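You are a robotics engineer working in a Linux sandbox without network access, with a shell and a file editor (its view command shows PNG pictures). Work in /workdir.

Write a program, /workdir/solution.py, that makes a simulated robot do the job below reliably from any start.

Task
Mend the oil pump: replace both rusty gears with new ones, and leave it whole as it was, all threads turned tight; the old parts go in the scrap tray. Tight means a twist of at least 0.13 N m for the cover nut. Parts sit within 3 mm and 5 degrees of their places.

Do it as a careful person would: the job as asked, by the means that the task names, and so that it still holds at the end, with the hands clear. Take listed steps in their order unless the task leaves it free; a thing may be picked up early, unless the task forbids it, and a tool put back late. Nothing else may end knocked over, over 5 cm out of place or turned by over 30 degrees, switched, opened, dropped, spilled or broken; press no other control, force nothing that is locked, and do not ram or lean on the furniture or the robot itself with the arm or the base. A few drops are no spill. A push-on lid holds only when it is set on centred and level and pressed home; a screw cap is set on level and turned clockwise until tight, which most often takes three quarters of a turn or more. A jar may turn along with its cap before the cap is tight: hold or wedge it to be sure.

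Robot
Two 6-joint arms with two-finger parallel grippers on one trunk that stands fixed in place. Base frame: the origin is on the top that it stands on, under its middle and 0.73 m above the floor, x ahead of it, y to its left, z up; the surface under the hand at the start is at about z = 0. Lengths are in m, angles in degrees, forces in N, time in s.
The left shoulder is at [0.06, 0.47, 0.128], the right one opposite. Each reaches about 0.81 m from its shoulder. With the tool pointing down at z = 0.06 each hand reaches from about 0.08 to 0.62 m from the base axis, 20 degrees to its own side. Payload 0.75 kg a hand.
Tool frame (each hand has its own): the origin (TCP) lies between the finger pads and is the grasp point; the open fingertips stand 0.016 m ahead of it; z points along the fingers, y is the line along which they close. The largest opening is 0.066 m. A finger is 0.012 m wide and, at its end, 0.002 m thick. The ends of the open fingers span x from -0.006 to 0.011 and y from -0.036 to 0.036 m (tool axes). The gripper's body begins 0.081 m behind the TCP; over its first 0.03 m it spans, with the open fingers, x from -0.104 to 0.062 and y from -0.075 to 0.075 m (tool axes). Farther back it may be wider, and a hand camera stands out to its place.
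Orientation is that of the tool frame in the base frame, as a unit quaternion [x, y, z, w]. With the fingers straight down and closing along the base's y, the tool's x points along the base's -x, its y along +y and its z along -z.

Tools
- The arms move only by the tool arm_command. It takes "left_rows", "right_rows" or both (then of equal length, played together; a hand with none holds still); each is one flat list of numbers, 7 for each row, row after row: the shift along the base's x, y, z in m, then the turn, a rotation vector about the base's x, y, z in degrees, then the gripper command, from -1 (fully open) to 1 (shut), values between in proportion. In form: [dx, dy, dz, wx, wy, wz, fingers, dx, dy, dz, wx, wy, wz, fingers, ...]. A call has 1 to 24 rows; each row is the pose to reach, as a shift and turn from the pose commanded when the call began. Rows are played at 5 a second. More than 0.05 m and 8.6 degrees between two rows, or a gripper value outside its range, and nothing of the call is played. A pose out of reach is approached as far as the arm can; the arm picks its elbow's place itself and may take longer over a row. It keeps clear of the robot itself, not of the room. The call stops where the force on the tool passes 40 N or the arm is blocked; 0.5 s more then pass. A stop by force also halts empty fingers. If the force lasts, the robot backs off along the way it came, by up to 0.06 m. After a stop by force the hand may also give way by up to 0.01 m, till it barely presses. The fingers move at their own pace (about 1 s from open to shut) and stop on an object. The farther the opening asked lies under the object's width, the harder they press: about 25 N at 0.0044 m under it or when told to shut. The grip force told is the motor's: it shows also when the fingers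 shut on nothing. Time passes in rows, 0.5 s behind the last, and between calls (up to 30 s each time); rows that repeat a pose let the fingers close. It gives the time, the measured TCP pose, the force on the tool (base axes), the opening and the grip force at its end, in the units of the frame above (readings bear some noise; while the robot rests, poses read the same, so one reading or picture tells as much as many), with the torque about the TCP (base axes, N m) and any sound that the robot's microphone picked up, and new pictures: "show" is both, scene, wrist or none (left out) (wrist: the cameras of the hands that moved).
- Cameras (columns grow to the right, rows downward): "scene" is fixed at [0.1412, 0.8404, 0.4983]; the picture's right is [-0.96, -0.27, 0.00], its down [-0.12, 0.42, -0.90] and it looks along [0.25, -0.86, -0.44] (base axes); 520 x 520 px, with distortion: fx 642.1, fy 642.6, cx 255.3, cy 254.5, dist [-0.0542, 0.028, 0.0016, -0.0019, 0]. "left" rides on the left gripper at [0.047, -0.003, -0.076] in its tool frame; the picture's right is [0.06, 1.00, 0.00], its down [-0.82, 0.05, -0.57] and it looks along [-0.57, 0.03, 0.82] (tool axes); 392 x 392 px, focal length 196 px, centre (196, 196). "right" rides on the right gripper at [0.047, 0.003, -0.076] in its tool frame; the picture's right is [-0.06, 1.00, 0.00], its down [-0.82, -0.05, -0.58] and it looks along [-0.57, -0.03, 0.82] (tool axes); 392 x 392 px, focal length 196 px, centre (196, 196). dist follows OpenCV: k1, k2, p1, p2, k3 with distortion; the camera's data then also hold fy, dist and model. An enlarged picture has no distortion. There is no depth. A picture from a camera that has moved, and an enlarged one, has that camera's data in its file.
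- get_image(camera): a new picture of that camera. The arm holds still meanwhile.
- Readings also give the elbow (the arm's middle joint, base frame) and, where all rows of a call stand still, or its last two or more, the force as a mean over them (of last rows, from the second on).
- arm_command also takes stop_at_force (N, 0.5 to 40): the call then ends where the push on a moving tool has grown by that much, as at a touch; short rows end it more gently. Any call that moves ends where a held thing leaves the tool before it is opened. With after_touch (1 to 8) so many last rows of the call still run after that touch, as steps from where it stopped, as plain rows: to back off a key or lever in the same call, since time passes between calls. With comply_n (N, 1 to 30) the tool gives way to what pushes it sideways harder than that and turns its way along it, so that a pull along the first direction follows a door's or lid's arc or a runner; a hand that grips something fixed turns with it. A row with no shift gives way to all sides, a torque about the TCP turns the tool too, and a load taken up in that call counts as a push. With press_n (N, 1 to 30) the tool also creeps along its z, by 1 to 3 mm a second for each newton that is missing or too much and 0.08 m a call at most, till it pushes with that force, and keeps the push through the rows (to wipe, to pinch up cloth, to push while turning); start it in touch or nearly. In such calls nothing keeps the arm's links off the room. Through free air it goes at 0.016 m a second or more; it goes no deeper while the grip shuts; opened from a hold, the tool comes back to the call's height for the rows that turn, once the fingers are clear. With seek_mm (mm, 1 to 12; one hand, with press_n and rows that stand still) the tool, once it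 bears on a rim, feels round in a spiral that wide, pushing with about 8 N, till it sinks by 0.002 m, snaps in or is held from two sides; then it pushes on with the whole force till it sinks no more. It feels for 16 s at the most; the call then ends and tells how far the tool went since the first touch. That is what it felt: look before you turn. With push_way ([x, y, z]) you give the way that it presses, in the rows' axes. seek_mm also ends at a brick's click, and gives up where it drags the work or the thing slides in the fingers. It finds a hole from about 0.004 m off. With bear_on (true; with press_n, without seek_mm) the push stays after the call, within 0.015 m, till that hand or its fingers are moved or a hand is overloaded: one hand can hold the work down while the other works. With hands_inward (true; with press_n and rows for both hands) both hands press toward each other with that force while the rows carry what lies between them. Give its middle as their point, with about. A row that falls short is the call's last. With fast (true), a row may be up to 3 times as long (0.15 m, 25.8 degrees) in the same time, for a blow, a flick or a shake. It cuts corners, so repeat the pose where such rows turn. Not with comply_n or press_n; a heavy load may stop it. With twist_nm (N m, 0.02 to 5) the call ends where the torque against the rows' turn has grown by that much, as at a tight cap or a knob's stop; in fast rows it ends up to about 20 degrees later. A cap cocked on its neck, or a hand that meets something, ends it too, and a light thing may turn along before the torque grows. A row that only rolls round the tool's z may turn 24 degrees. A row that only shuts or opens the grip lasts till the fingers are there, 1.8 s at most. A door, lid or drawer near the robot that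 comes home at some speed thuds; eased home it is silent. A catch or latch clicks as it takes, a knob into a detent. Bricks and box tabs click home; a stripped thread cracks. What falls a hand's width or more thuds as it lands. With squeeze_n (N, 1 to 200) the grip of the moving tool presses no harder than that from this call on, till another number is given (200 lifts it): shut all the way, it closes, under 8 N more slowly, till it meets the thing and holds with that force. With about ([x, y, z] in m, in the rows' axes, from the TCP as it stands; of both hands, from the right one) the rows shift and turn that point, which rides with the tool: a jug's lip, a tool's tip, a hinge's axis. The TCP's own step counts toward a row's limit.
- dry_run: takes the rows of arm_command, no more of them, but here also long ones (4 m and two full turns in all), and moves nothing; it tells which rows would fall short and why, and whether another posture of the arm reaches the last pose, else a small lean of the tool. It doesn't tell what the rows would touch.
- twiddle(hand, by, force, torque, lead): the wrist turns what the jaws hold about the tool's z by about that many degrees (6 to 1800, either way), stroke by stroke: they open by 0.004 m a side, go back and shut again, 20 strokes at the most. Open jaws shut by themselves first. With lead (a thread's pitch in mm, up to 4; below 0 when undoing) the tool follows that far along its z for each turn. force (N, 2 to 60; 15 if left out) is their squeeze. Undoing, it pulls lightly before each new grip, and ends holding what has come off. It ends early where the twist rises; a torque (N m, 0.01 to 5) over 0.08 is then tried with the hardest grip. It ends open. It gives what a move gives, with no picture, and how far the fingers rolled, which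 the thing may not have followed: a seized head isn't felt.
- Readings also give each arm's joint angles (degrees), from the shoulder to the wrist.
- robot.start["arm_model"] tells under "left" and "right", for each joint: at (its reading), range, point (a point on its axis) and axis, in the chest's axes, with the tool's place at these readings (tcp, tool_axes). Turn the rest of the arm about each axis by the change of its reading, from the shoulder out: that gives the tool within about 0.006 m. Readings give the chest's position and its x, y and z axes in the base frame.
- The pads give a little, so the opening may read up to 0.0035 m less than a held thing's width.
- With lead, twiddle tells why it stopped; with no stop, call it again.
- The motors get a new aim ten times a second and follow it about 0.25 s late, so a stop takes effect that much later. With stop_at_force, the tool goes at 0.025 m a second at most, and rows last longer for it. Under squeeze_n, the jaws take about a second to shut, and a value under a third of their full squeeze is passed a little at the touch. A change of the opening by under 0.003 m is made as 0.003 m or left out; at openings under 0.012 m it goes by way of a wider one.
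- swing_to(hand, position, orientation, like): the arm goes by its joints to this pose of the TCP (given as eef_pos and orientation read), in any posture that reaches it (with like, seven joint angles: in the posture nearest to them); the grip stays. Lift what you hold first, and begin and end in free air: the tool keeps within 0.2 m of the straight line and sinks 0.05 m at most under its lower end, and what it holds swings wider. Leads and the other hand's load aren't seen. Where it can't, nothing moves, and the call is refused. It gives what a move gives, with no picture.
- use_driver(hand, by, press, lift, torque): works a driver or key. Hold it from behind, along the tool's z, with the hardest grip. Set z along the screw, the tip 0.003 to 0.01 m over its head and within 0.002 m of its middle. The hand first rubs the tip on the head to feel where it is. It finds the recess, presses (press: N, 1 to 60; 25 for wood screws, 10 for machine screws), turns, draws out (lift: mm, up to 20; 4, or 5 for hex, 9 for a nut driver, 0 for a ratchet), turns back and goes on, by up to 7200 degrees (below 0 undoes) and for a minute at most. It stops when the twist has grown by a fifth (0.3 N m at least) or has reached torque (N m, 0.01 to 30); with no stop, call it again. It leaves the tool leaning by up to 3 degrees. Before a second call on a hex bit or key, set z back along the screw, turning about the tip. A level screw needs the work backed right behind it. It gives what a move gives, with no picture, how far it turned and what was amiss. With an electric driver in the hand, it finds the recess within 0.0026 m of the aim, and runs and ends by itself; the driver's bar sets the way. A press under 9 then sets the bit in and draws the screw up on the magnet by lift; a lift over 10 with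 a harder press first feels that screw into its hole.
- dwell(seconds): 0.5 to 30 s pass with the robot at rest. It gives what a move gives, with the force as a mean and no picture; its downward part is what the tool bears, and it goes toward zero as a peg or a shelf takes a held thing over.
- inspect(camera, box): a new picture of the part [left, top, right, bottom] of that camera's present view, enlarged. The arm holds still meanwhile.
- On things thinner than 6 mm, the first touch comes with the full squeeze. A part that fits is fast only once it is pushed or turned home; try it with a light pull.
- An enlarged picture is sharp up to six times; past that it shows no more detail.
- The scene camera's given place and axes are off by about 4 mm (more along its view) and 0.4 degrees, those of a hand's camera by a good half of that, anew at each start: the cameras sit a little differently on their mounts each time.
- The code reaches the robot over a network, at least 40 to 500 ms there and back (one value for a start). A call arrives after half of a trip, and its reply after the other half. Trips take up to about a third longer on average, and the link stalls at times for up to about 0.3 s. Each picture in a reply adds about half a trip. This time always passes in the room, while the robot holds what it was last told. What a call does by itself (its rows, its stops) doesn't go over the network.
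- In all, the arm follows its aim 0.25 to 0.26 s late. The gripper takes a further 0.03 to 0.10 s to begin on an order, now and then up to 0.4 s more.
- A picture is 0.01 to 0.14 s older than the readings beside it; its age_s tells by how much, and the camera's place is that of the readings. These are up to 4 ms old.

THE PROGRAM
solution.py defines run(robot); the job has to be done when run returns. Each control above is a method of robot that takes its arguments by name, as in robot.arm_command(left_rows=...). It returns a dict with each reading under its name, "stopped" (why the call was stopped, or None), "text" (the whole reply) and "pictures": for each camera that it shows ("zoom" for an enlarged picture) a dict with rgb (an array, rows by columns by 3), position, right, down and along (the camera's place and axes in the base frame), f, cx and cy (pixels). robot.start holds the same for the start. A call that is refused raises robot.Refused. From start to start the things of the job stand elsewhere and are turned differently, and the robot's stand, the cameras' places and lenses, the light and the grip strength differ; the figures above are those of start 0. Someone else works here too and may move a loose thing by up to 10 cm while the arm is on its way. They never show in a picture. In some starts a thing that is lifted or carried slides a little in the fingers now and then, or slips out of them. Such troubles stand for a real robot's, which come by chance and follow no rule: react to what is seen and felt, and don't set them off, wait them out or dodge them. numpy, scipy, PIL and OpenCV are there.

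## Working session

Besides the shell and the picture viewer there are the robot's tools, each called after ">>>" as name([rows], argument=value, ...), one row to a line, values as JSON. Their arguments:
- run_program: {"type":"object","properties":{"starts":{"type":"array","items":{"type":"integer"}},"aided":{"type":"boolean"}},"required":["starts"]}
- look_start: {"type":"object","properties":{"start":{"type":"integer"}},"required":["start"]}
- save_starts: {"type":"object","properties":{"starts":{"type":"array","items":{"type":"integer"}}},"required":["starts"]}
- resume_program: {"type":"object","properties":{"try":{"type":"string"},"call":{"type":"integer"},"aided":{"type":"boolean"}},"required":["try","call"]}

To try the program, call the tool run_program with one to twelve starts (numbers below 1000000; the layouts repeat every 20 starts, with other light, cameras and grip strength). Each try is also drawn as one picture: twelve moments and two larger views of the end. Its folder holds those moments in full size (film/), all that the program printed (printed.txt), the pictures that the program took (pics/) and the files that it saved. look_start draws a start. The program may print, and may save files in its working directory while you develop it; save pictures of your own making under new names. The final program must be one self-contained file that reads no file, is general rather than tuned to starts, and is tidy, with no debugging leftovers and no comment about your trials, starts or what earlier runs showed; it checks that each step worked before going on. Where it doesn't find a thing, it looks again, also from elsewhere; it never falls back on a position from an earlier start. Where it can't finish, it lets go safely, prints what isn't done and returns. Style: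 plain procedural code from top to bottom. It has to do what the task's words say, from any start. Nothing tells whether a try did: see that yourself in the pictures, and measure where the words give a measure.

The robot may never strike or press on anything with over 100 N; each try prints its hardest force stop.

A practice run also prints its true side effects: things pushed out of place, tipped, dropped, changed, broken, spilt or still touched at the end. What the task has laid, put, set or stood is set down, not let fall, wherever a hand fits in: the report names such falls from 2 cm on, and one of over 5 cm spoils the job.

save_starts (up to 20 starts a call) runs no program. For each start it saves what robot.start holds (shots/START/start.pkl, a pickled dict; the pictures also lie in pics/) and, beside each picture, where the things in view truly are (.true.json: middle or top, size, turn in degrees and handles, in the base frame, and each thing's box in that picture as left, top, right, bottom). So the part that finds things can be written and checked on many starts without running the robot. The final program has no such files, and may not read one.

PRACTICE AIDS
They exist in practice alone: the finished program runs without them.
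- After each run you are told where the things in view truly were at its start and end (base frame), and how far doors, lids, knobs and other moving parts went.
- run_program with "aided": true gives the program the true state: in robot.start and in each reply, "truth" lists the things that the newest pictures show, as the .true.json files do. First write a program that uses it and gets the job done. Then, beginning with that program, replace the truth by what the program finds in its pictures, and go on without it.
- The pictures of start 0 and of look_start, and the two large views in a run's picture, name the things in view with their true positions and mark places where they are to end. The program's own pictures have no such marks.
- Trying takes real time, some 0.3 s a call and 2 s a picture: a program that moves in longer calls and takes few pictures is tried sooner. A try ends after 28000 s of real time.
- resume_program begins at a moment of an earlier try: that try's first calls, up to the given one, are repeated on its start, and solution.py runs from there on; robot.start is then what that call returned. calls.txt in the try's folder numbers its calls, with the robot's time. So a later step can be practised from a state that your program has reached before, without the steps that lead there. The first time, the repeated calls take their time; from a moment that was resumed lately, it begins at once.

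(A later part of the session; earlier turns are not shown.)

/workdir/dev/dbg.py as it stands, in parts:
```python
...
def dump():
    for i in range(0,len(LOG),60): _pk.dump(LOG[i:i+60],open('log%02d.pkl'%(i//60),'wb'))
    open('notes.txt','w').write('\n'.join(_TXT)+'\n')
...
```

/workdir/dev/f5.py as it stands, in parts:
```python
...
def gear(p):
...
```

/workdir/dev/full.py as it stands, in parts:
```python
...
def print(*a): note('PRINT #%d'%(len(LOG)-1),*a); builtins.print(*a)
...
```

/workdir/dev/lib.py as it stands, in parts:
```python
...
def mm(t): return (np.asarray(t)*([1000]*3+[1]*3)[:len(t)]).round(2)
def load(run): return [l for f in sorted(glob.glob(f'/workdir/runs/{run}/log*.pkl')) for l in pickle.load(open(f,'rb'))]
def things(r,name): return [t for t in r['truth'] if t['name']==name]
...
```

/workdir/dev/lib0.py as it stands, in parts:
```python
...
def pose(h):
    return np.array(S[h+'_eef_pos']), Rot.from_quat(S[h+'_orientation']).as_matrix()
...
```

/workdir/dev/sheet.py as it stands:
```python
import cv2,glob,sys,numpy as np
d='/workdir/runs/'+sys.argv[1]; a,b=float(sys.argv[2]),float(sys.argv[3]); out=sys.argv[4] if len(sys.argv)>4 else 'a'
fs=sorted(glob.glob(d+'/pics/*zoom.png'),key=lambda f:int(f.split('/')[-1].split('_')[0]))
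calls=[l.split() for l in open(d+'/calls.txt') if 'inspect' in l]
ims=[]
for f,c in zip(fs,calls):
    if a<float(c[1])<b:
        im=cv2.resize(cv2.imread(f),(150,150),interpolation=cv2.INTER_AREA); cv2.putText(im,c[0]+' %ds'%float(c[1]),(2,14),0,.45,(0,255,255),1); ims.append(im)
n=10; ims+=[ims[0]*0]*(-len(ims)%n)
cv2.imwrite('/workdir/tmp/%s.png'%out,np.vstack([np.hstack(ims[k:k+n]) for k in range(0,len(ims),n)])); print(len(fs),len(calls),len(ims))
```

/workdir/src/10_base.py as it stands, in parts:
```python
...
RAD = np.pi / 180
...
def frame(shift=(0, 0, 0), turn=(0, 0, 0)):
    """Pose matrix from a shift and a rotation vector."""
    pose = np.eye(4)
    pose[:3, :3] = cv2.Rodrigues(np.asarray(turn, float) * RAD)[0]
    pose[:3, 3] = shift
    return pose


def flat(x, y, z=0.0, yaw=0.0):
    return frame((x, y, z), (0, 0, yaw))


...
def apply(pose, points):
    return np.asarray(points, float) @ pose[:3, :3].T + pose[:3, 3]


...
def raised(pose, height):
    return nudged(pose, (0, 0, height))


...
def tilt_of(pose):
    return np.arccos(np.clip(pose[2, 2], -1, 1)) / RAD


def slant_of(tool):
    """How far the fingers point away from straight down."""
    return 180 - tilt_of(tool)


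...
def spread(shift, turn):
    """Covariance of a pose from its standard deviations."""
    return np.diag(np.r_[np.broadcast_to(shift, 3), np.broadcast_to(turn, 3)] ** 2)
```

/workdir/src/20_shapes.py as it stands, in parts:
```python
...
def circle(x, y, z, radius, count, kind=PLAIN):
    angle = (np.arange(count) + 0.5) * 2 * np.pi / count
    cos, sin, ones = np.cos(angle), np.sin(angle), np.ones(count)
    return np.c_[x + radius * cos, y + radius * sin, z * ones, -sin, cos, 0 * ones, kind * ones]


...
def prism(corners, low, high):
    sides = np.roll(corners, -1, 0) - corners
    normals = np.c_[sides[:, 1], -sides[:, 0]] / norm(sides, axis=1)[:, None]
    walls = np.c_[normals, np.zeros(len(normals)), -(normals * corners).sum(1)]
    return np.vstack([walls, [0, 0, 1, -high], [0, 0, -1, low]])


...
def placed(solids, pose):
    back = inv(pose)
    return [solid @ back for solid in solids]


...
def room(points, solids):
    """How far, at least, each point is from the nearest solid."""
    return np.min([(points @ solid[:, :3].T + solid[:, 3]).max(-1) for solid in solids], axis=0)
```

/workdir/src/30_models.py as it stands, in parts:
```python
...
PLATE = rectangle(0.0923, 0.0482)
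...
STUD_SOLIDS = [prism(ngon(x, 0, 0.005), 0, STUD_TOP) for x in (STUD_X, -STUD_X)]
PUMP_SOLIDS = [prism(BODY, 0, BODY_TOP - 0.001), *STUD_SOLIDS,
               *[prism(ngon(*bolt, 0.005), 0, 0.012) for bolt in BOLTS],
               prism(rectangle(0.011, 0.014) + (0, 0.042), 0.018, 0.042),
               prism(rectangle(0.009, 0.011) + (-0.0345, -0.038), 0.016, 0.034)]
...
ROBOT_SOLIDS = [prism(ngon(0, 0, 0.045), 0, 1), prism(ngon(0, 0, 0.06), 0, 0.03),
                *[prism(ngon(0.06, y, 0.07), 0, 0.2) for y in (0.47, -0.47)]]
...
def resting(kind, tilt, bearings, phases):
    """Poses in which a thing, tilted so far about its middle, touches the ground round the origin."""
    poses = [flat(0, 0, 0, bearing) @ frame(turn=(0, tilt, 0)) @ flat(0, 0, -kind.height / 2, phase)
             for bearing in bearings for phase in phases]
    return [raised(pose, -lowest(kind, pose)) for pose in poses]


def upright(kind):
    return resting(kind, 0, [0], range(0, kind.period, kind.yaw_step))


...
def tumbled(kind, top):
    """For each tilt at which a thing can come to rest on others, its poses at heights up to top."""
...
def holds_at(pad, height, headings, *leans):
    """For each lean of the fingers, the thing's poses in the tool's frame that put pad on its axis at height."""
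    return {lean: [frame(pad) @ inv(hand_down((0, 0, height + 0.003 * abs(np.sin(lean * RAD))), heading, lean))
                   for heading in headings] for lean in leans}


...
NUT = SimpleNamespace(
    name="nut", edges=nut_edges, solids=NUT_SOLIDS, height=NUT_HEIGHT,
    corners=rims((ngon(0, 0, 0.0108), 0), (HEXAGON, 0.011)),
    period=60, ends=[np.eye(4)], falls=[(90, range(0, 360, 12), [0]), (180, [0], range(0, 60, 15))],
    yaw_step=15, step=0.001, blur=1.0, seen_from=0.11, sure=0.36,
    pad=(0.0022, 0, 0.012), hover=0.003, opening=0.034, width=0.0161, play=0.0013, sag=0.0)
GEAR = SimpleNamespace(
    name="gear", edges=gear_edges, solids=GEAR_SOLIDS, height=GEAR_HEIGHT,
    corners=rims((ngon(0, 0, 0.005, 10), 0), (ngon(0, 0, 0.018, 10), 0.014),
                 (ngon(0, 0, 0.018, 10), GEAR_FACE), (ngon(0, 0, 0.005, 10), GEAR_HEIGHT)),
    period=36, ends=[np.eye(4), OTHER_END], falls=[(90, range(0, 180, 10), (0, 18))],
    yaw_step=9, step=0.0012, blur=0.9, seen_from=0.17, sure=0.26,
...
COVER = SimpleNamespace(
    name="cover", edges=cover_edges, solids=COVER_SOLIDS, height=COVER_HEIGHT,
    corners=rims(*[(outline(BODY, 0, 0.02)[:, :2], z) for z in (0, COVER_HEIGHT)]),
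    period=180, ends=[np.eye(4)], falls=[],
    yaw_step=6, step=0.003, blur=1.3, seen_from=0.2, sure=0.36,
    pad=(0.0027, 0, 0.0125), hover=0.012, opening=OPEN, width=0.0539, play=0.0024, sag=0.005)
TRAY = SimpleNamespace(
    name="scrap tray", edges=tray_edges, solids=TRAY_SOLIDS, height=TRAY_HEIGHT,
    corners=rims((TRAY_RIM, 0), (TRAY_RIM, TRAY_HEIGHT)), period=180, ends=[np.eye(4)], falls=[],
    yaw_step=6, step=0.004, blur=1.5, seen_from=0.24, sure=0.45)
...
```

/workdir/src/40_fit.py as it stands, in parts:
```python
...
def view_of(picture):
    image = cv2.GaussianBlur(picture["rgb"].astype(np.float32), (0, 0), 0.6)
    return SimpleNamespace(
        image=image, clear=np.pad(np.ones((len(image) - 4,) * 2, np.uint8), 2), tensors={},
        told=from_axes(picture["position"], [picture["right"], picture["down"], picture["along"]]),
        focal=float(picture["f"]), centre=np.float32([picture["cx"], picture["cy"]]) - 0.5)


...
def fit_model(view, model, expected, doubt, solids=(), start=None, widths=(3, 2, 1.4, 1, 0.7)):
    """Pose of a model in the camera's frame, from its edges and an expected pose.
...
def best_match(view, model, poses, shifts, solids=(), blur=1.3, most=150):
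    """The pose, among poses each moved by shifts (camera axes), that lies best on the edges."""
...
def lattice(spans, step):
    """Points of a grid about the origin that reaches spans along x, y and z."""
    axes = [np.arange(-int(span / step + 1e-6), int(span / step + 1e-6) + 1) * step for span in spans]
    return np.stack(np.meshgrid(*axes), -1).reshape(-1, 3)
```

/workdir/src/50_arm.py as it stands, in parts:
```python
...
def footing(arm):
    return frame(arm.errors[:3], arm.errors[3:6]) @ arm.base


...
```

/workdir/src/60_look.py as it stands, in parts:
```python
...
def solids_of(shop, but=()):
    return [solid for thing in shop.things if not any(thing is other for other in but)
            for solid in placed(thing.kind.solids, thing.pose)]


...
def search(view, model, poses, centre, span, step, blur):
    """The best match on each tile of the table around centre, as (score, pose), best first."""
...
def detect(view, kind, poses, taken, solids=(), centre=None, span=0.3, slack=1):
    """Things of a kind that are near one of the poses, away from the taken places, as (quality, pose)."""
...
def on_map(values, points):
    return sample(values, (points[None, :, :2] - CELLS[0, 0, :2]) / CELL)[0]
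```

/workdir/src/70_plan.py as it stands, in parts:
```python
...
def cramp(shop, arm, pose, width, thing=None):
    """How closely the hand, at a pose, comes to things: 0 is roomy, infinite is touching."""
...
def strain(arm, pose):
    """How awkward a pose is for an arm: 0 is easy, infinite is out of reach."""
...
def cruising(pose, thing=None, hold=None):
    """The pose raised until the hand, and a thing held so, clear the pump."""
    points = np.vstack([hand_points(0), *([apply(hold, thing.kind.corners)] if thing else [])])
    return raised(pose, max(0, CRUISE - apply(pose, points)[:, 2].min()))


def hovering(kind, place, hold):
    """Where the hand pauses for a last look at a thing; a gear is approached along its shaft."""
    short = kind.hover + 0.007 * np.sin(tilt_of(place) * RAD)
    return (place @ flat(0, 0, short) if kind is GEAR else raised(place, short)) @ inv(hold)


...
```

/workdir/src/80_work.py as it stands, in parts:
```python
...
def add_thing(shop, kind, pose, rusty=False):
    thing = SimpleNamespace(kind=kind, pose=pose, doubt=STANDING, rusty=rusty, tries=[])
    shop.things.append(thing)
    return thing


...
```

```bash
cd /workdir/dev && cat > mc.py <<'E'
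from lib import *
KINDS={k.name:k for k in(NUT,GEAR,COVER,TRAY)}
def get_shop(f):
    d=pickle.load(open(f,'rb')); arms=[SimpleNamespace(**a,load=None) for a in d['arms']]
    shop=SimpleNamespace(arms=arms,busy=arms[1],things=[],clutter=d['clutter'],tall=d['tall'])
    for n,p,r in d['things']: add_thing(shop,KINDS[n],p,r)
    shop.gear=shop.things[5]; shop.tray=shop.things[7]; shop.cover=shop.things[0]; return shop
SKIN=np.vstack([circle(0,0,z,r,10)[:,:3] for z,r in((0,.005),(.007,.006),(.015,.018),(.027,.018),(.039,.018),(.047,.006),(.054,.005))])
def samples(shop,rng,n):
    g=shop.gear; home=g.pose; out=[]
    solids=PUMP_SOLIDS+placed(ROBOT_SOLIDS,footing(shop.busy))+solids_of(shop,[g])
    while len(out)<n:
        kind=('top','near','far')[len(out)%3]
        p=resting(GEAR,90,[rng.uniform(0,360)],[18])[0]
        if kind=='top':
            p=flat(rng.choice([-1,1])*.0145,0,0.058)@flat(0,0,0,rng.uniform(0,360))@frame(turn=(0,rng.uniform(75,90),0))@flat(0,0,-.027,rng.uniform(0,36))
            if room(apply(p,SKIN),STUD_SOLIDS).min()<0: continue
        else:
            if kind=='near': xy=rng.uniform(-1,1,2)*(.13,.10)
            else: xy=(home,shop.tray.pose)[rng.integers(2)][:2,3]*rng.uniform(.3,1)+rng.normal(0,.05,2)
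            p=flat(*xy)@p
            if room(apply(p,SKIN),[prism(PLATE,0,.0052)]).min()<0: p=raised(p,.0052)
            if room(apply(p,SKIN),solids).min()<0 or on_map(shop.tall,apply(p,SKIN)).max()>0: continue
        out.append((kind,p))
    return out
if __name__=='__main__':
    A=GEAR.holds; H=range(0,360,18)
    B=holds_at(GEAR.pad,0.0468,H,70,-70); C=holds_at(GEAR.pad,0.024,H,90,-90); D=holds_at(GEAR.pad,0.028,H,70,-70); E=holds_at(GEAR.pad,0.028,H,50,-50)
    def best(shop,holds,opening,shaft,roll=.35):
        g=shop.gear; c=np.inf
        for end in GEAR.ends:
            for lean in holds:
                for hold in holds[lean]:
                    pl=g.pose@end; pose=pl@inv(hold)
                    if abs(pose[2,1])>roll or slant_of(pose)>57: continue
                    hv=hovering(GEAR,pl,hold) if shaft else raised(pose,.01)
                    k=max(cramp(shop,shop.arms[0],s,opening,g) for s in(pose,hv))
                    if k>=c: continue
                    for arm in shop.arms:
                        if strain(arm,pose)<np.inf: c=min(c,k+strain(arm,cruising(pose,g,hold)))
        return c
    R=[]
    for f in sorted(glob.glob('../tmp/shop_*.pkl')):
        shop=get_shop(f); rng=np.random.default_rng(len(R))
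        for kind,p in samples(shop,rng,30):
            shop.gear.pose=p
            R.append((kind,[best(shop,A,.024,1),best(shop,B,.024,0),best(shop,C,.048,0),best(shop,D,.048,0),best(shop,E,.048,0)],f,p))
    pickle.dump(R,open('../tmp/mc.pkl','wb'))
    for kind in('top','near','far'):
        X=np.array([r[1] for r in R if r[0]==kind])
        for name,cols in(('A',[0]),('AB',[0,1]),('AC',[0,2]),('ACD',[0,2,3]),('ABC',[0,1,2]),('ABCD',[0,1,2,3]),('ABCDE',[0,1,2,3,4])):
            m=X[:,cols].min(1); print(kind,name,'inf %.2f >8 %.2f >4 %.2f'%((m==np.inf).mean(),(m>8).mean(),(m>4).mean()))
E
OMP_NUM_THREADS=1 timeout 560 python3 mc.py
```

```text
top A inf 0.22 >8 0.34 >4 0.45
top AB inf 0.11 >8 0.11 >4 0.14
top AC inf 0.05 >8 0.09 >4 0.17
top ACD inf 0.01 >8 0.04 >4 0.11
top ABC inf 0.03 >8 0.03 >4 0.04
top ABCD inf 0.00 >8 0.00 >4 0.02
top ABCDE inf 0.00 >8 0.00 >4 0.02
near A inf 0.07 >8 0.34 >4 0.46
near AB inf 0.01 >8 0.06 >4 0.11
near AC inf 0.01 >8 0.06 >4 0.12
near ACD inf 0.00 >8 0.02 >4 0.04
near ABC inf 0.00 >8 0.01 >4 0.04
near ABCD inf 0.00 >8 0.01 >4 0.03
near ABCDE inf 0.00 >8 0.01 >4 0.03
far A inf 0.08 >8 0.23 >4 0.33
far AB inf 0.01 >8 0.03 >4 0.06
far AC inf 0.03 >8 0.07 >4 0.12
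far ACD inf 0.02 >8 0.05 >4 0.10
far ABC inf 0.01 >8 0.03 >4 0.04
far ABCD inf 0.01 >8 0.03 >4 0.04
far ABCDE inf 0.01 >8 0.03 >4 0.04
```

```bash
cd /workdir && awk '{d=$2-p; if(d>12) print $0, d; p=$2}' runs/026_start170/calls.txt | head -50; python3 dev/sheet.py 026_start170 420 1150
```

```text
290 524.8 s inspect 15.6
291 555.1 s inspect 30.3
296 574.2 s inspect 15.7
297 604.5 s inspect 30.3
307 631.5 s inspect 17.8
308 661.8 s inspect 30.3
317 681.9 s inspect 14.7
320 702.8 s inspect 18.2
321 733.1 s inspect 30.3
326 754.0 s inspect 12.2
330 772.0 s inspect 14
336 789.6 s inspect 13.5
344 814.8 s inspect 15.5
345 845.1 s inspect 30.3
357 870.0 s inspect 14.4
362 893.7 s inspect 15.8
368 917.7 s inspect 15.7
372 938.0 s inspect 16
375 960.3 s arm_command 19.6
377 974.6 s inspect 14.1
381 998.4 s inspect 15.7
384 1015.2 s inspect 12.9
389 1038.5 s inspect 16.3
393 1059.7 s arm_command 16.7
396 1078.2 s inspect 15.6
223 223 120
```

View /workdir/tmp/a.png

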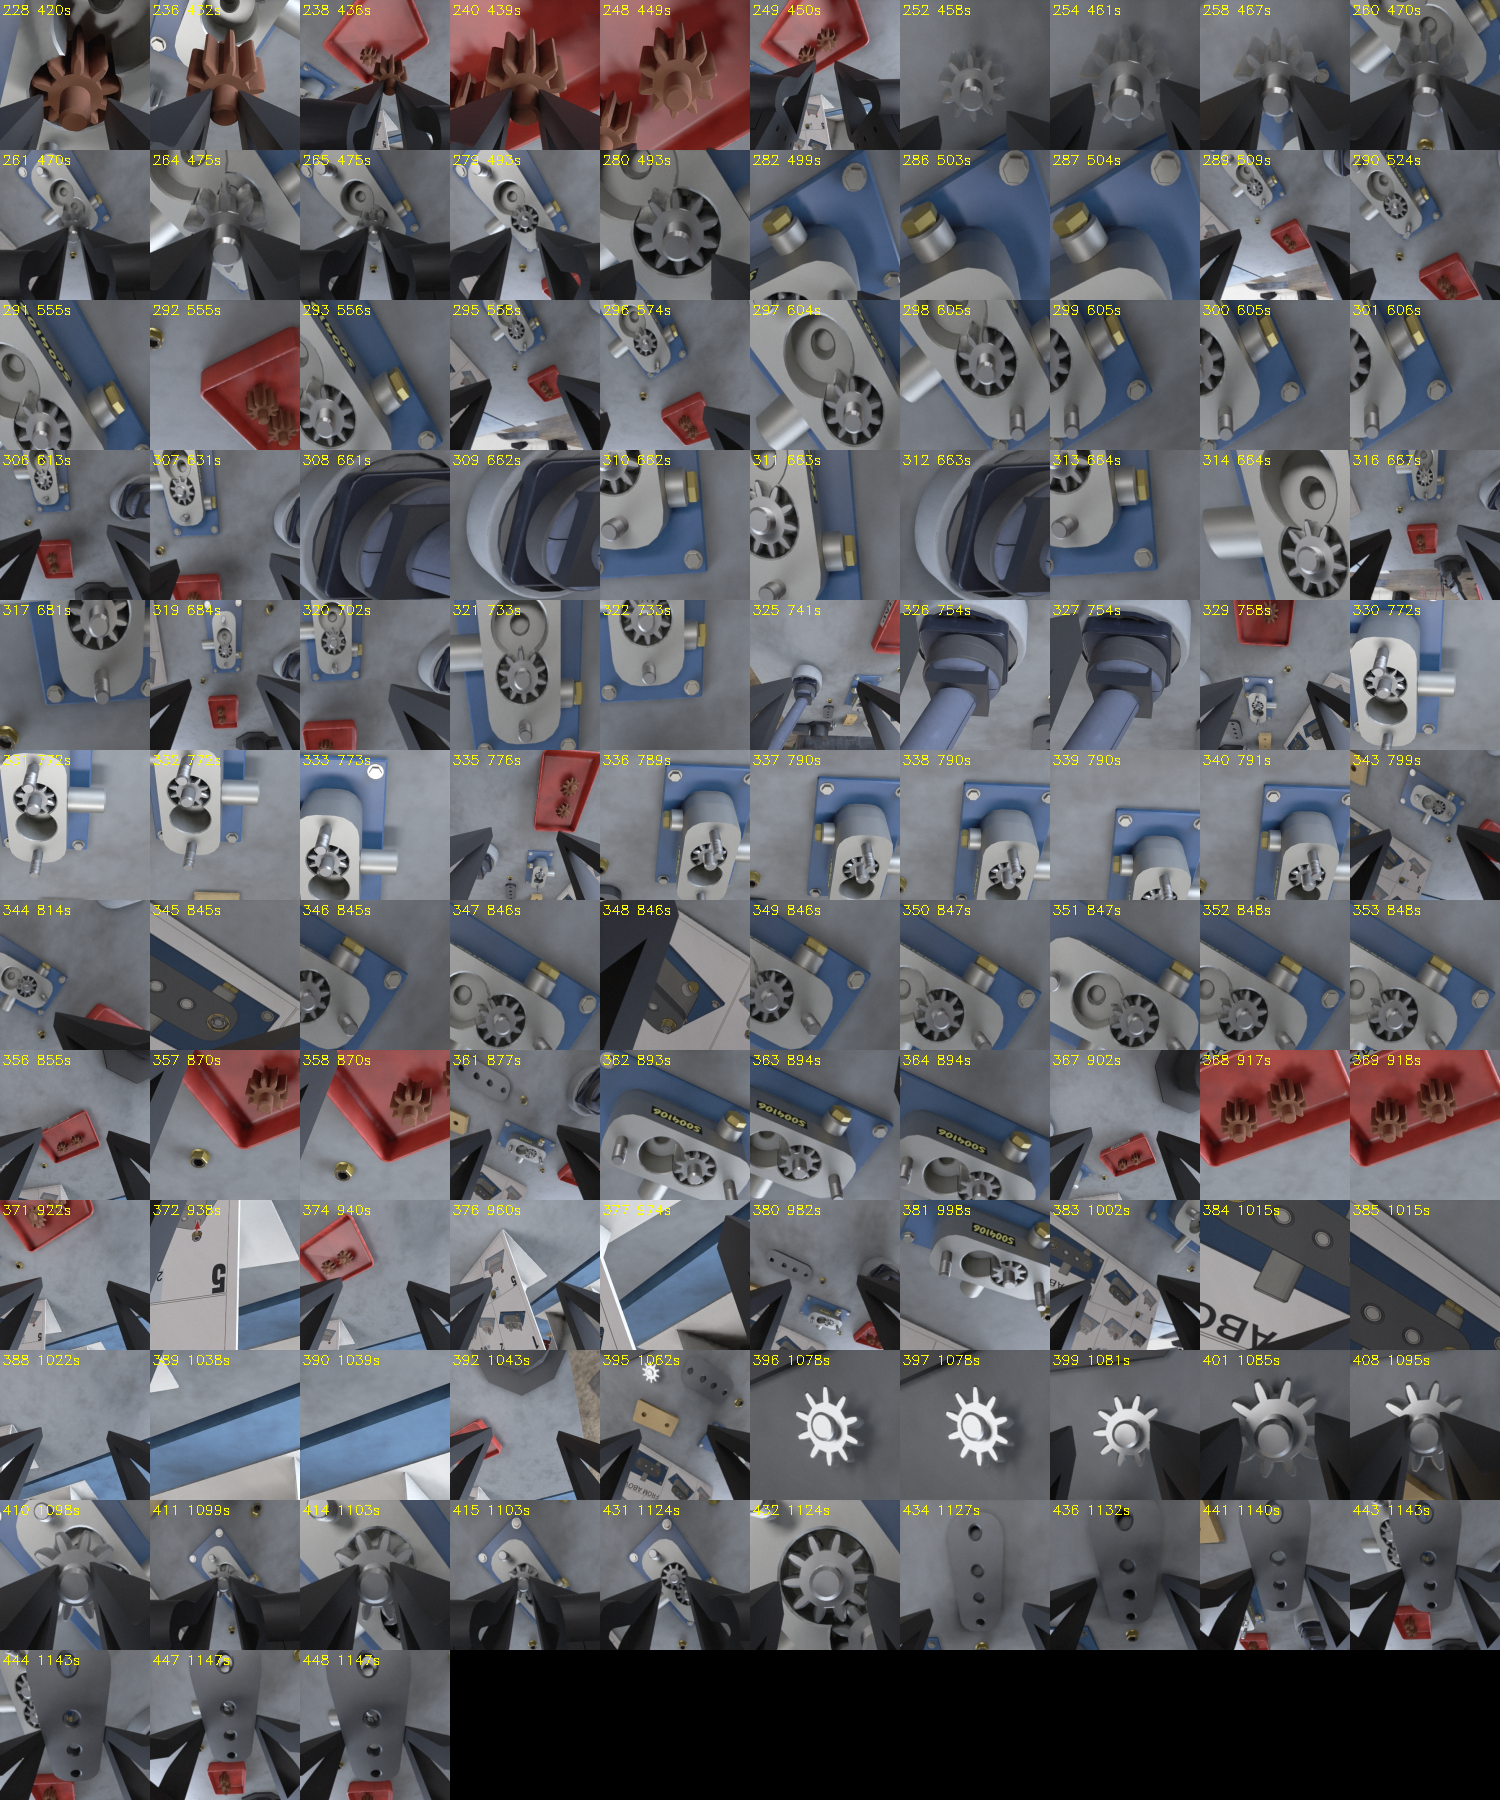

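```bash
cd /workdir && sed 's/(150,150)/(300,300)/; s/^n=10/n=5/' dev/sheet.py > dev/sheet2.py && python3 dev/sheet2.py 026_start170 0 48; head -30 runs/026_start170/calls.txt | tr '\n' ';'; ls runs/026_start170/pics | head -12; cat runs/026_start170/pics/$(ls runs/026_start170/pics | grep zoom.json | head -1)
```

```text
223 223 15
1 2.6 s arm_command;2 7.3 s arm_command;3 7.5 s inspect;4 11.0 s arm_command;5 11.2 s inspect;6 13.1 s arm_command;7 13.3 s inspect;8 13.6 s inspect;9 15.5 s inspect;10 19.3 s arm_command;11 19.5 s inspect;12 19.9 s inspect;13 22.1 s inspect;14 26.4 s arm_command;15 26.6 s inspect;16 26.9 s inspect;17 29.2 s inspect;18 33.4 s arm_command;19 33.6 s inspect;20 34.2 s inspect;21 36.3 s inspect;22 42.3 s arm_command;23 47.1 s arm_command;24 47.3 s inspect;25 50.6 s arm_command;26 50.9 s inspect;27 53.1 s inspect;28 54.8 s inspect;29 58.0 s arm_command;30 58.2 s inspect;000_left.json
000_left.png
000_right.json
000_right.png
000_scene.json
000_scene.png
004_zoom.json
004_zoom.png
006_zoom.json
006_zoom.png
009_zoom.json
009_zoom.png
{"position": [0.2387, -0.1662, 0.3533], "right": [-0.9984, 0.0565, 0.0014], "down": [0.0472, 0.8188, 0.5722], "along": [0.0312, 0.5712, -0.8202], "f": 195.5, "cx": 196.0, "cy": 196.0, "age_s": 0.034}
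```

View /workdir/tmp/a.png

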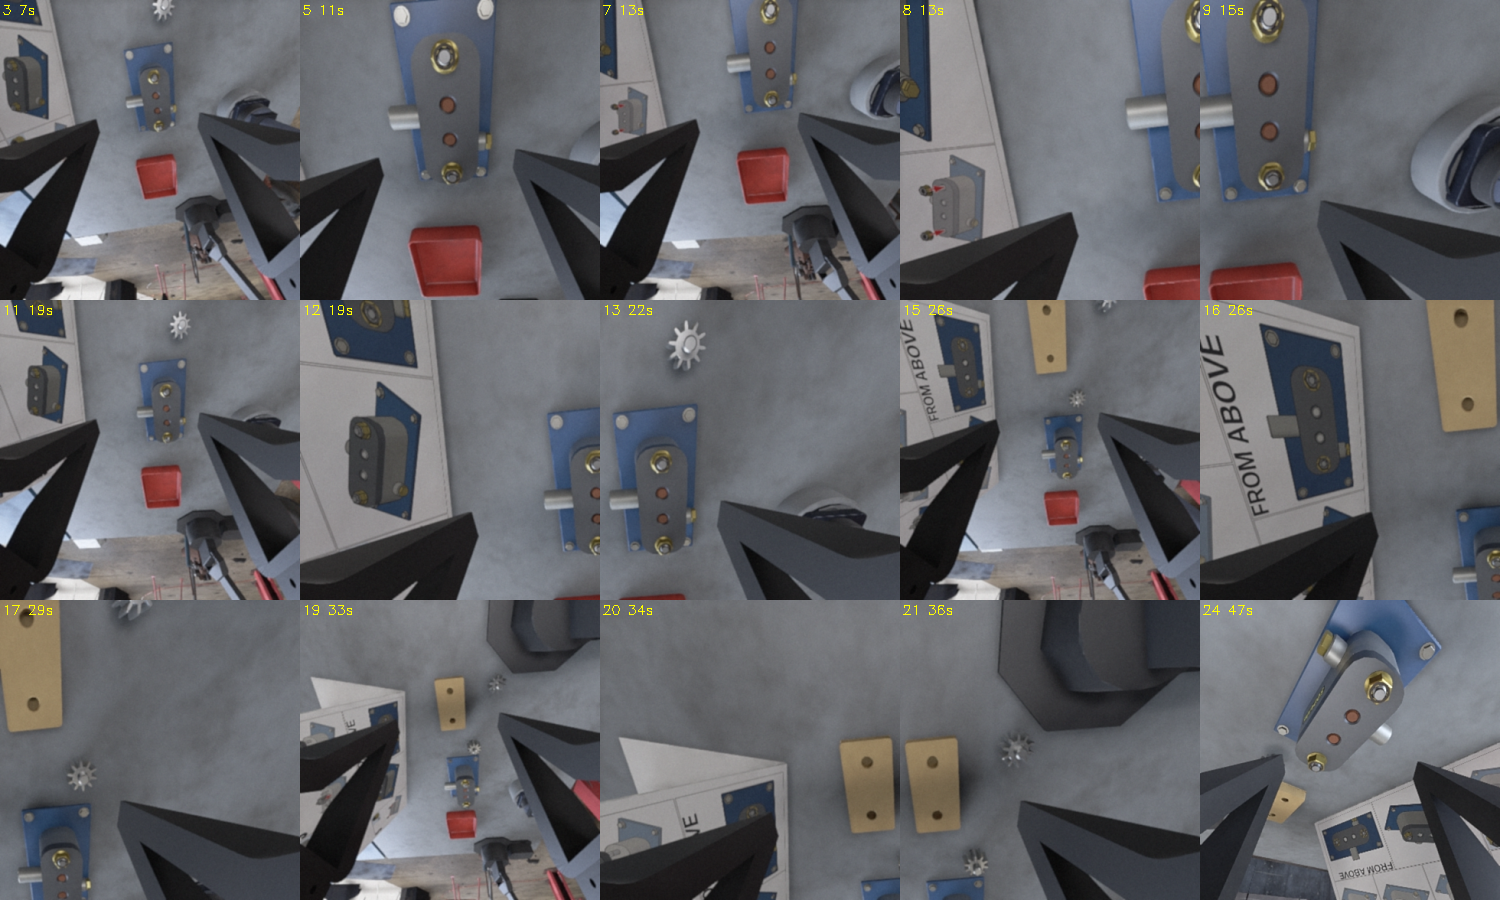

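```bash
cd /workdir/dev && cat > pics.py <<'E'
from lib import *
import json
def pictures(run):
    d='/workdir/runs/'+run
    fs=sorted(glob.glob(d+'/pics/*zoom.png'),key=lambda f:int(f.split('/')[-1].split('_')[0]))
    calls=[int(l.split()[0]) for l in open(d+'/calls.txt') if 'inspect' in l]
    return dict(zip(calls,fs))
def get_view(f):
    p=json.load(open(f[:-3]+'json')); p['rgb']=cv2.imread(f)[...,::-1]; v=view_of(p); v.fingers=[]; return v
def locate(v,P,model):
    exp=inv(v.told)@P
    poses=[exp@flat(0,0,z,y) for z in(-.01,0,.01) for y in(-5,-2.5,0,2.5,5)]
    st,_=best_match(v,model,poses,lattice([.05,.05,0],.0025)@exp[:3,:3].T,(),2.0)
    p,_,f=fit_model(v,model,exp,spread(.02,3),(),st,(4,3,2,1.4,1,.7)); return inv(p),f
E
cat > n1.py <<'E'
from pics import *
F=pictures('026_start170'); P=flat(.209,-.062,0,-89)
for a,bs in((7,(8,9)),(11,(12,13)),(15,(16,17)),(19,(20,21)),(26,(27,28)),(30,(31,32)),(34,(35,36)),(38,(39,40))):
    pose,f=locate(get_view(F[a]),P,closed_pump_edges)
    for b in bs:
        v=get_view(F[b]); v.pose=pose
        hits=search(v,GEAR.edges,upright(GEAR),pose[:2,3],.3,GEAR.step,GEAR.blur)[:3]
        print(b,round(f,2),[(round(float(s),2),round(fit_model(v,GEAR.edges,inv(pose)@p,spread([.003,.003,.006],[2,2,8]),widths=(1.4,1,.7))[2],2),mm(p[:2,3]).round().tolist()) for s,p in hits])
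print(mm(apply(inv(P),(.142,-.356,0))),mm(apply(inv(P),(.183,-.204,0))))
E
python3 n1.py 2>&1 | sed 's/np.float64//g'
```

```text
8 0.68 [(0.24, (0.15), [-70.0, 38.0]), (0.17, (0.07), [42.0, 40.0]), (0.17, (0.12), [-36.0, 32.0])]
9 0.68 [(0.25, (0.13), [-70.0, 39.0]), (0.24, (0.06), [14.0, -2.0]), (0.23, (0.08), [-18.0, -2.0])]
12 0.65 [(0.27, (0.08), [165.0, 217.0]), (0.24, (0.12), [88.0, 37.0]), (0.22, (0.16), [-57.0, 37.0])]
13 0.65 [(0.39, (0.51), [142.0, -30.0]), (0.24, (0.11), [88.0, 37.0]), (0.24, (0.16), [-113.0, -119.0])]
16 0.62 [(0.24, (0.12), [155.0, 279.0]), (0.23, (0.12), [284.0, 173.0]), (0.21, (0.11), [37.0, 36.0])]
17 0.62 [(0.27, (0.43), [143.0, -30.0]), (0.26, (0.43), [143.0, -31.0]), (0.24, (0.15), [8.0, -34.0])]
20 0.59 [(0.21, (0.1), [142.0, 173.0]), (0.21, (0.14), [176.0, 164.0]), (0.2, (0.09), [282.0, 138.0])]
21 0.59 [(0.36, (0.44), [144.0, -30.0]), (0.24, (0.16), [141.0, -131.0]), (0.23, (0.2), [104.0, -178.0])]
27 0.66 [(0.24, (0.18), [48.0, 37.0]), (0.22, (0.13), [-90.0, 37.0]), (0.21, (0.1), [-90.0, -29.0])]
28 0.66 [(0.25, (0.17), [47.0, 36.0]), (0.22, (0.12), [-90.0, 37.0]), (0.18, (0.1), [-71.0, 39.0])]
31 0.65 [(0.23, (0.2), [-58.0, -28.0]), (0.21, (0.16), [-72.0, -254.0]), (0.21, (0.18), [-7.0, -2.0])]
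32 0.65 [(0.21, (0.14), [-14.0, 228.0]), (0.2, (0.15), [-8.0, 204.0]), (0.2, (0.19), [-97.0, 272.0])]
35 0.64 [(0.16, (0.22), [-214.0, 85.0]), (0.16, (0.08), [-239.0, 62.0]), (0.15, (0.07), [-109.0, -134.0])]
36 0.64 [(0.2, (0.14), [-115.0, 200.0]), (0.19, (0.11), [-130.0, 232.0]), (0.19, (0.1), [-241.0, 64.0])]
39 0.61 [(0.21, (0.06), [-249.0, 63.0]), (0.2, (0.06), [-315.0, 63.0]), (0.2, (0.07), [-236.0, -44.0])]
40 0.61 [(0.21, (0.08), [-249.0, 63.0]), (0.2, (0.06), [-317.0, 63.0]), (0.2, (0.13), [-253.0, 214.0])]
[292.79 -72.12   0.  ] [141.52 -28.47   0.  ]
```

```bash
cd /workdir/dev && cat > n1.py <<'E'
from pics import *
import time
F=pictures('026_start170'); P=flat(.209,-.062,0,-89)
pose,f=locate(get_view(F[19]),P,closed_pump_edges)
v=get_view(F[21]); v.pose=pose; t=time.time()
hits=search(v,GEAR.edges,upright(GEAR),pose[:2,3],.3,GEAR.step,GEAR.blur); print(time.time()-t,len(hits)); t=time.time()
for s,p in hits[:40]: print(round(float(s),2),round(fit_model(v,GEAR.edges,inv(pose)@p,spread([.003,.003,.006],[2,2,8]),widths=(1.4,1,.7))[2],2),mm(p[:2,3]).round().tolist(),end=' | ')
print(time.time()-t)
E
python3 n1.py 2>&1 | sed 's/np.float64//g'
```

```text
1.6477887630462646 108
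0.36 0.44 [144.0, -30.0] | 0.24 0.16 [141.0, -131.0] | 0.23 0.2 [104.0, -178.0] | 0.2 0.13 [331.0, -161.0] | 0.19 0.12 [234.0, 22.0] | 0.19 0.13 [82.0, -158.0] | 0.19 0.13 [133.0, -164.0] | 0.18 0.12 [115.0, -143.0] | 0.18 0.13 [346.0, -218.0] | 0.18 0.19 [120.0, -30.0] | 0.18 0.11 [297.0, 22.0] | 0.18 0.15 [67.0, -252.0] | 0.18 0.13 [118.0, 38.0] | 0.17 0.11 [147.0, -42.0] | 0.17 0.12 [304.0, -86.0] | 0.17 0.1 [178.0, -217.0] | 0.16 0.15 [332.0, -149.0] | 0.16 0.11 [152.0, -113.0] | 0.16 0.08 [198.0, -152.0] | 0.16 0.08 [264.0, -25.0] | 0.16 0.19 [67.0, -228.0] | 0.15 0.14 [172.0, -241.0] | 0.15 0.14 [82.0, -248.0] | 0.15 0.1 [166.0, -108.0] | 0.15 0.11 [346.0, -228.0] | 0.15 0.12 [163.0, -146.0] | 0.14 0.09 [276.0, -26.0] | 0.14 0.07 [352.0, -238.0] | 0.14 0.07 [82.0, -146.0] | 0.14 0.08 [290.0, -61.0] | 0.14 0.12 [236.0, 22.0] | 0.13 0.06 [198.0, -155.0] | 0.13 0.13 [99.0, -203.0] | 0.13 0.11 [62.0, -266.0] | 0.13 0.05 [232.0, -26.0] | 0.13 0.08 [232.0, 43.0] | 0.13 0.03 [315.0, -76.0] | 0.13 0.08 [201.0, -149.0] | 0.13 0.08 [354.0, -170.0] | 0.13 0.08 [315.0, -74.0] | 0.2647557258605957
```

```bash
cd /workdir/dev && cat > n2.py <<'E'
from pics import *
F=pictures('026_start161'); P=flat(.221,.013,0,-87)
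ps=lambda p:'c%s tilt %.0f brg %.0f'%(mm(apply(p,(0,0,.027))).round(1).tolist(),tilt_of(p),np.arctan2(p[1,2],p[0,2])/RAD)
cam={}
for a in(279,288,300,310):
    cam[a],f=locate(get_view(F[a]),P,open_pump_edges); print(a,f)
v=get_view(F[311]); v.pose=cam[310]
S=[s for poses in tumbled(GEAR,.085)[1:2] for s in detect(v,GEAR,poses,[],PUMP_SOLIDS,(0,0),.04,4)]; S.sort(key=lambda s:-s[0])
T=S[0][1]; print([(round(q,2),ps(p)) for q,p in S])
for a,b in((279,280),(279,282),(288,290),(300,303),(310,311)):
    v=get_view(F[b]); v.pose=cam[a]; back=inv(v.pose)
    for sol in(PUMP_SOLIDS,PUMP_SOLIDS[1:]):
        p,_,f=fit_model(v,GEAR.edges,back@T,spread(.004,4),placed(sol,back),widths=(5,4,3,2,1.4,1)); print(b,round(f,2),ps(v.pose@p),end=' || ')
    print()
for a,b in((279,279),(288,288),(300,301),(310,310)):
    v=get_view(F[b]); v.pose=cam[a]; print('view',b)
    S=[(q,p,k) for k,poses in enumerate(tumbled(GEAR,.085)) for q,p in detect(v,GEAR,poses,[],PUMP_SOLIDS,(-.03,0),.04,4)]; S.sort(key=lambda s:-s[0])
    for q,p,k in S[:6]: print('  ',k,round(q,3),ps(p))
E
timeout 570 python3 n2.py 2>&1 | sed 's/np.float64//g'
```

```text
279 0.6604400659227747
288 0.6525674704730854
300 0.561421417019616
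310 0.7014990436160458
[((0.21), 'c[-14.6, 1.6, 60.2] tilt 89 brg 162'), ((0.1), 'c[-36.3, 21.8, 30.4] tilt 88 brg -1'), ((0.07), 'c[-18.4, -8.0, 78.1] tilt 94 brg 161')]
280 0.39 c[-14.8, 2.4, 57.3] tilt 88 brg 162 || 280 0.46 c[-14.4, 1.8, 58.3] tilt 89 brg 162 || 
282 0.41 c[-14.8, 2.3, 57.3] tilt 88 brg 162 || 282 0.46 c[-14.4, 1.9, 58.2] tilt 89 brg 162 || 
290 0.46 c[-15.0, 2.3, 56.8] tilt 88 brg 162 || 290 0.42 c[-14.7, 2.1, 57.3] tilt 89 brg 162 || 
303 0.51 c[-13.9, 2.2, 57.7] tilt 91 brg 161 || 303 0.52 c[-13.9, 2.2, 57.6] tilt 91 brg 161 || 
311 0.57 c[-14.3, 2.1, 57.9] tilt 90 brg 162 || 311 0.57 c[-14.4, 2.1, 57.9] tilt 89 brg 162 || 
view 279
   1 0.096 c[-15.9, 1.4, 52.2] tilt 85 brg 169
   5 0.089 c[-12.7, 0.8, 61.1] tilt 63 brg 166
   5 0.083 c[-17.1, 3.0, 51.9] tilt 61 brg 166
   5 0.074 c[-36.0, 15.8, 45.3] tilt 55 brg 165
   4 0.072 c[-11.5, -32.8, 35.4] tilt 59 brg -169
   2 0.069 c[-16.5, -33.2, 33.4] tilt 23 brg -155
view 288
   4 0.195 c[-47.2, 21.8, 31.1] tilt 60 brg -168
   4 0.195 c[-57.5, 27.4, 12.6] tilt 62 brg -169
   1 0.121 c[-13.6, 0.8, 61.1] tilt 89 brg 163
   5 0.119 c[-15.8, 1.7, 56.4] tilt 82 brg 164
   5 0.118 c[-15.8, 1.7, 56.4] tilt 82 brg 164
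   1 0.097 c[-61.0, -34.9, 24.4] tilt 90 brg 90
view 301
   1 0.185 c[-14.2, 1.8, 58.6] tilt 90 brg 161
   2 0.067 c[-3.4, -21.6, 48.5] tilt 13 brg -119
   0 0.06 c[24.0, -18.1, 32.7] tilt 10 brg -92
view 310
   5 0.24 c[-14.4, 2.8, 55.0] tilt 89 brg 162
   5 0.233 c[-13.7, 2.0, 57.3] tilt 86 brg -19
   1 0.227 c[-14.6, 2.2, 57.4] tilt 90 brg 162
   3 0.202 c[-21.6, 28.0, 10.9] tilt 33 brg -25
   5 0.088 c[-19.1, -31.8, 51.3] tilt 73 brg -174
   2 0.07 c[-10.0, 10.9, 47.5] tilt 18 brg -59
```

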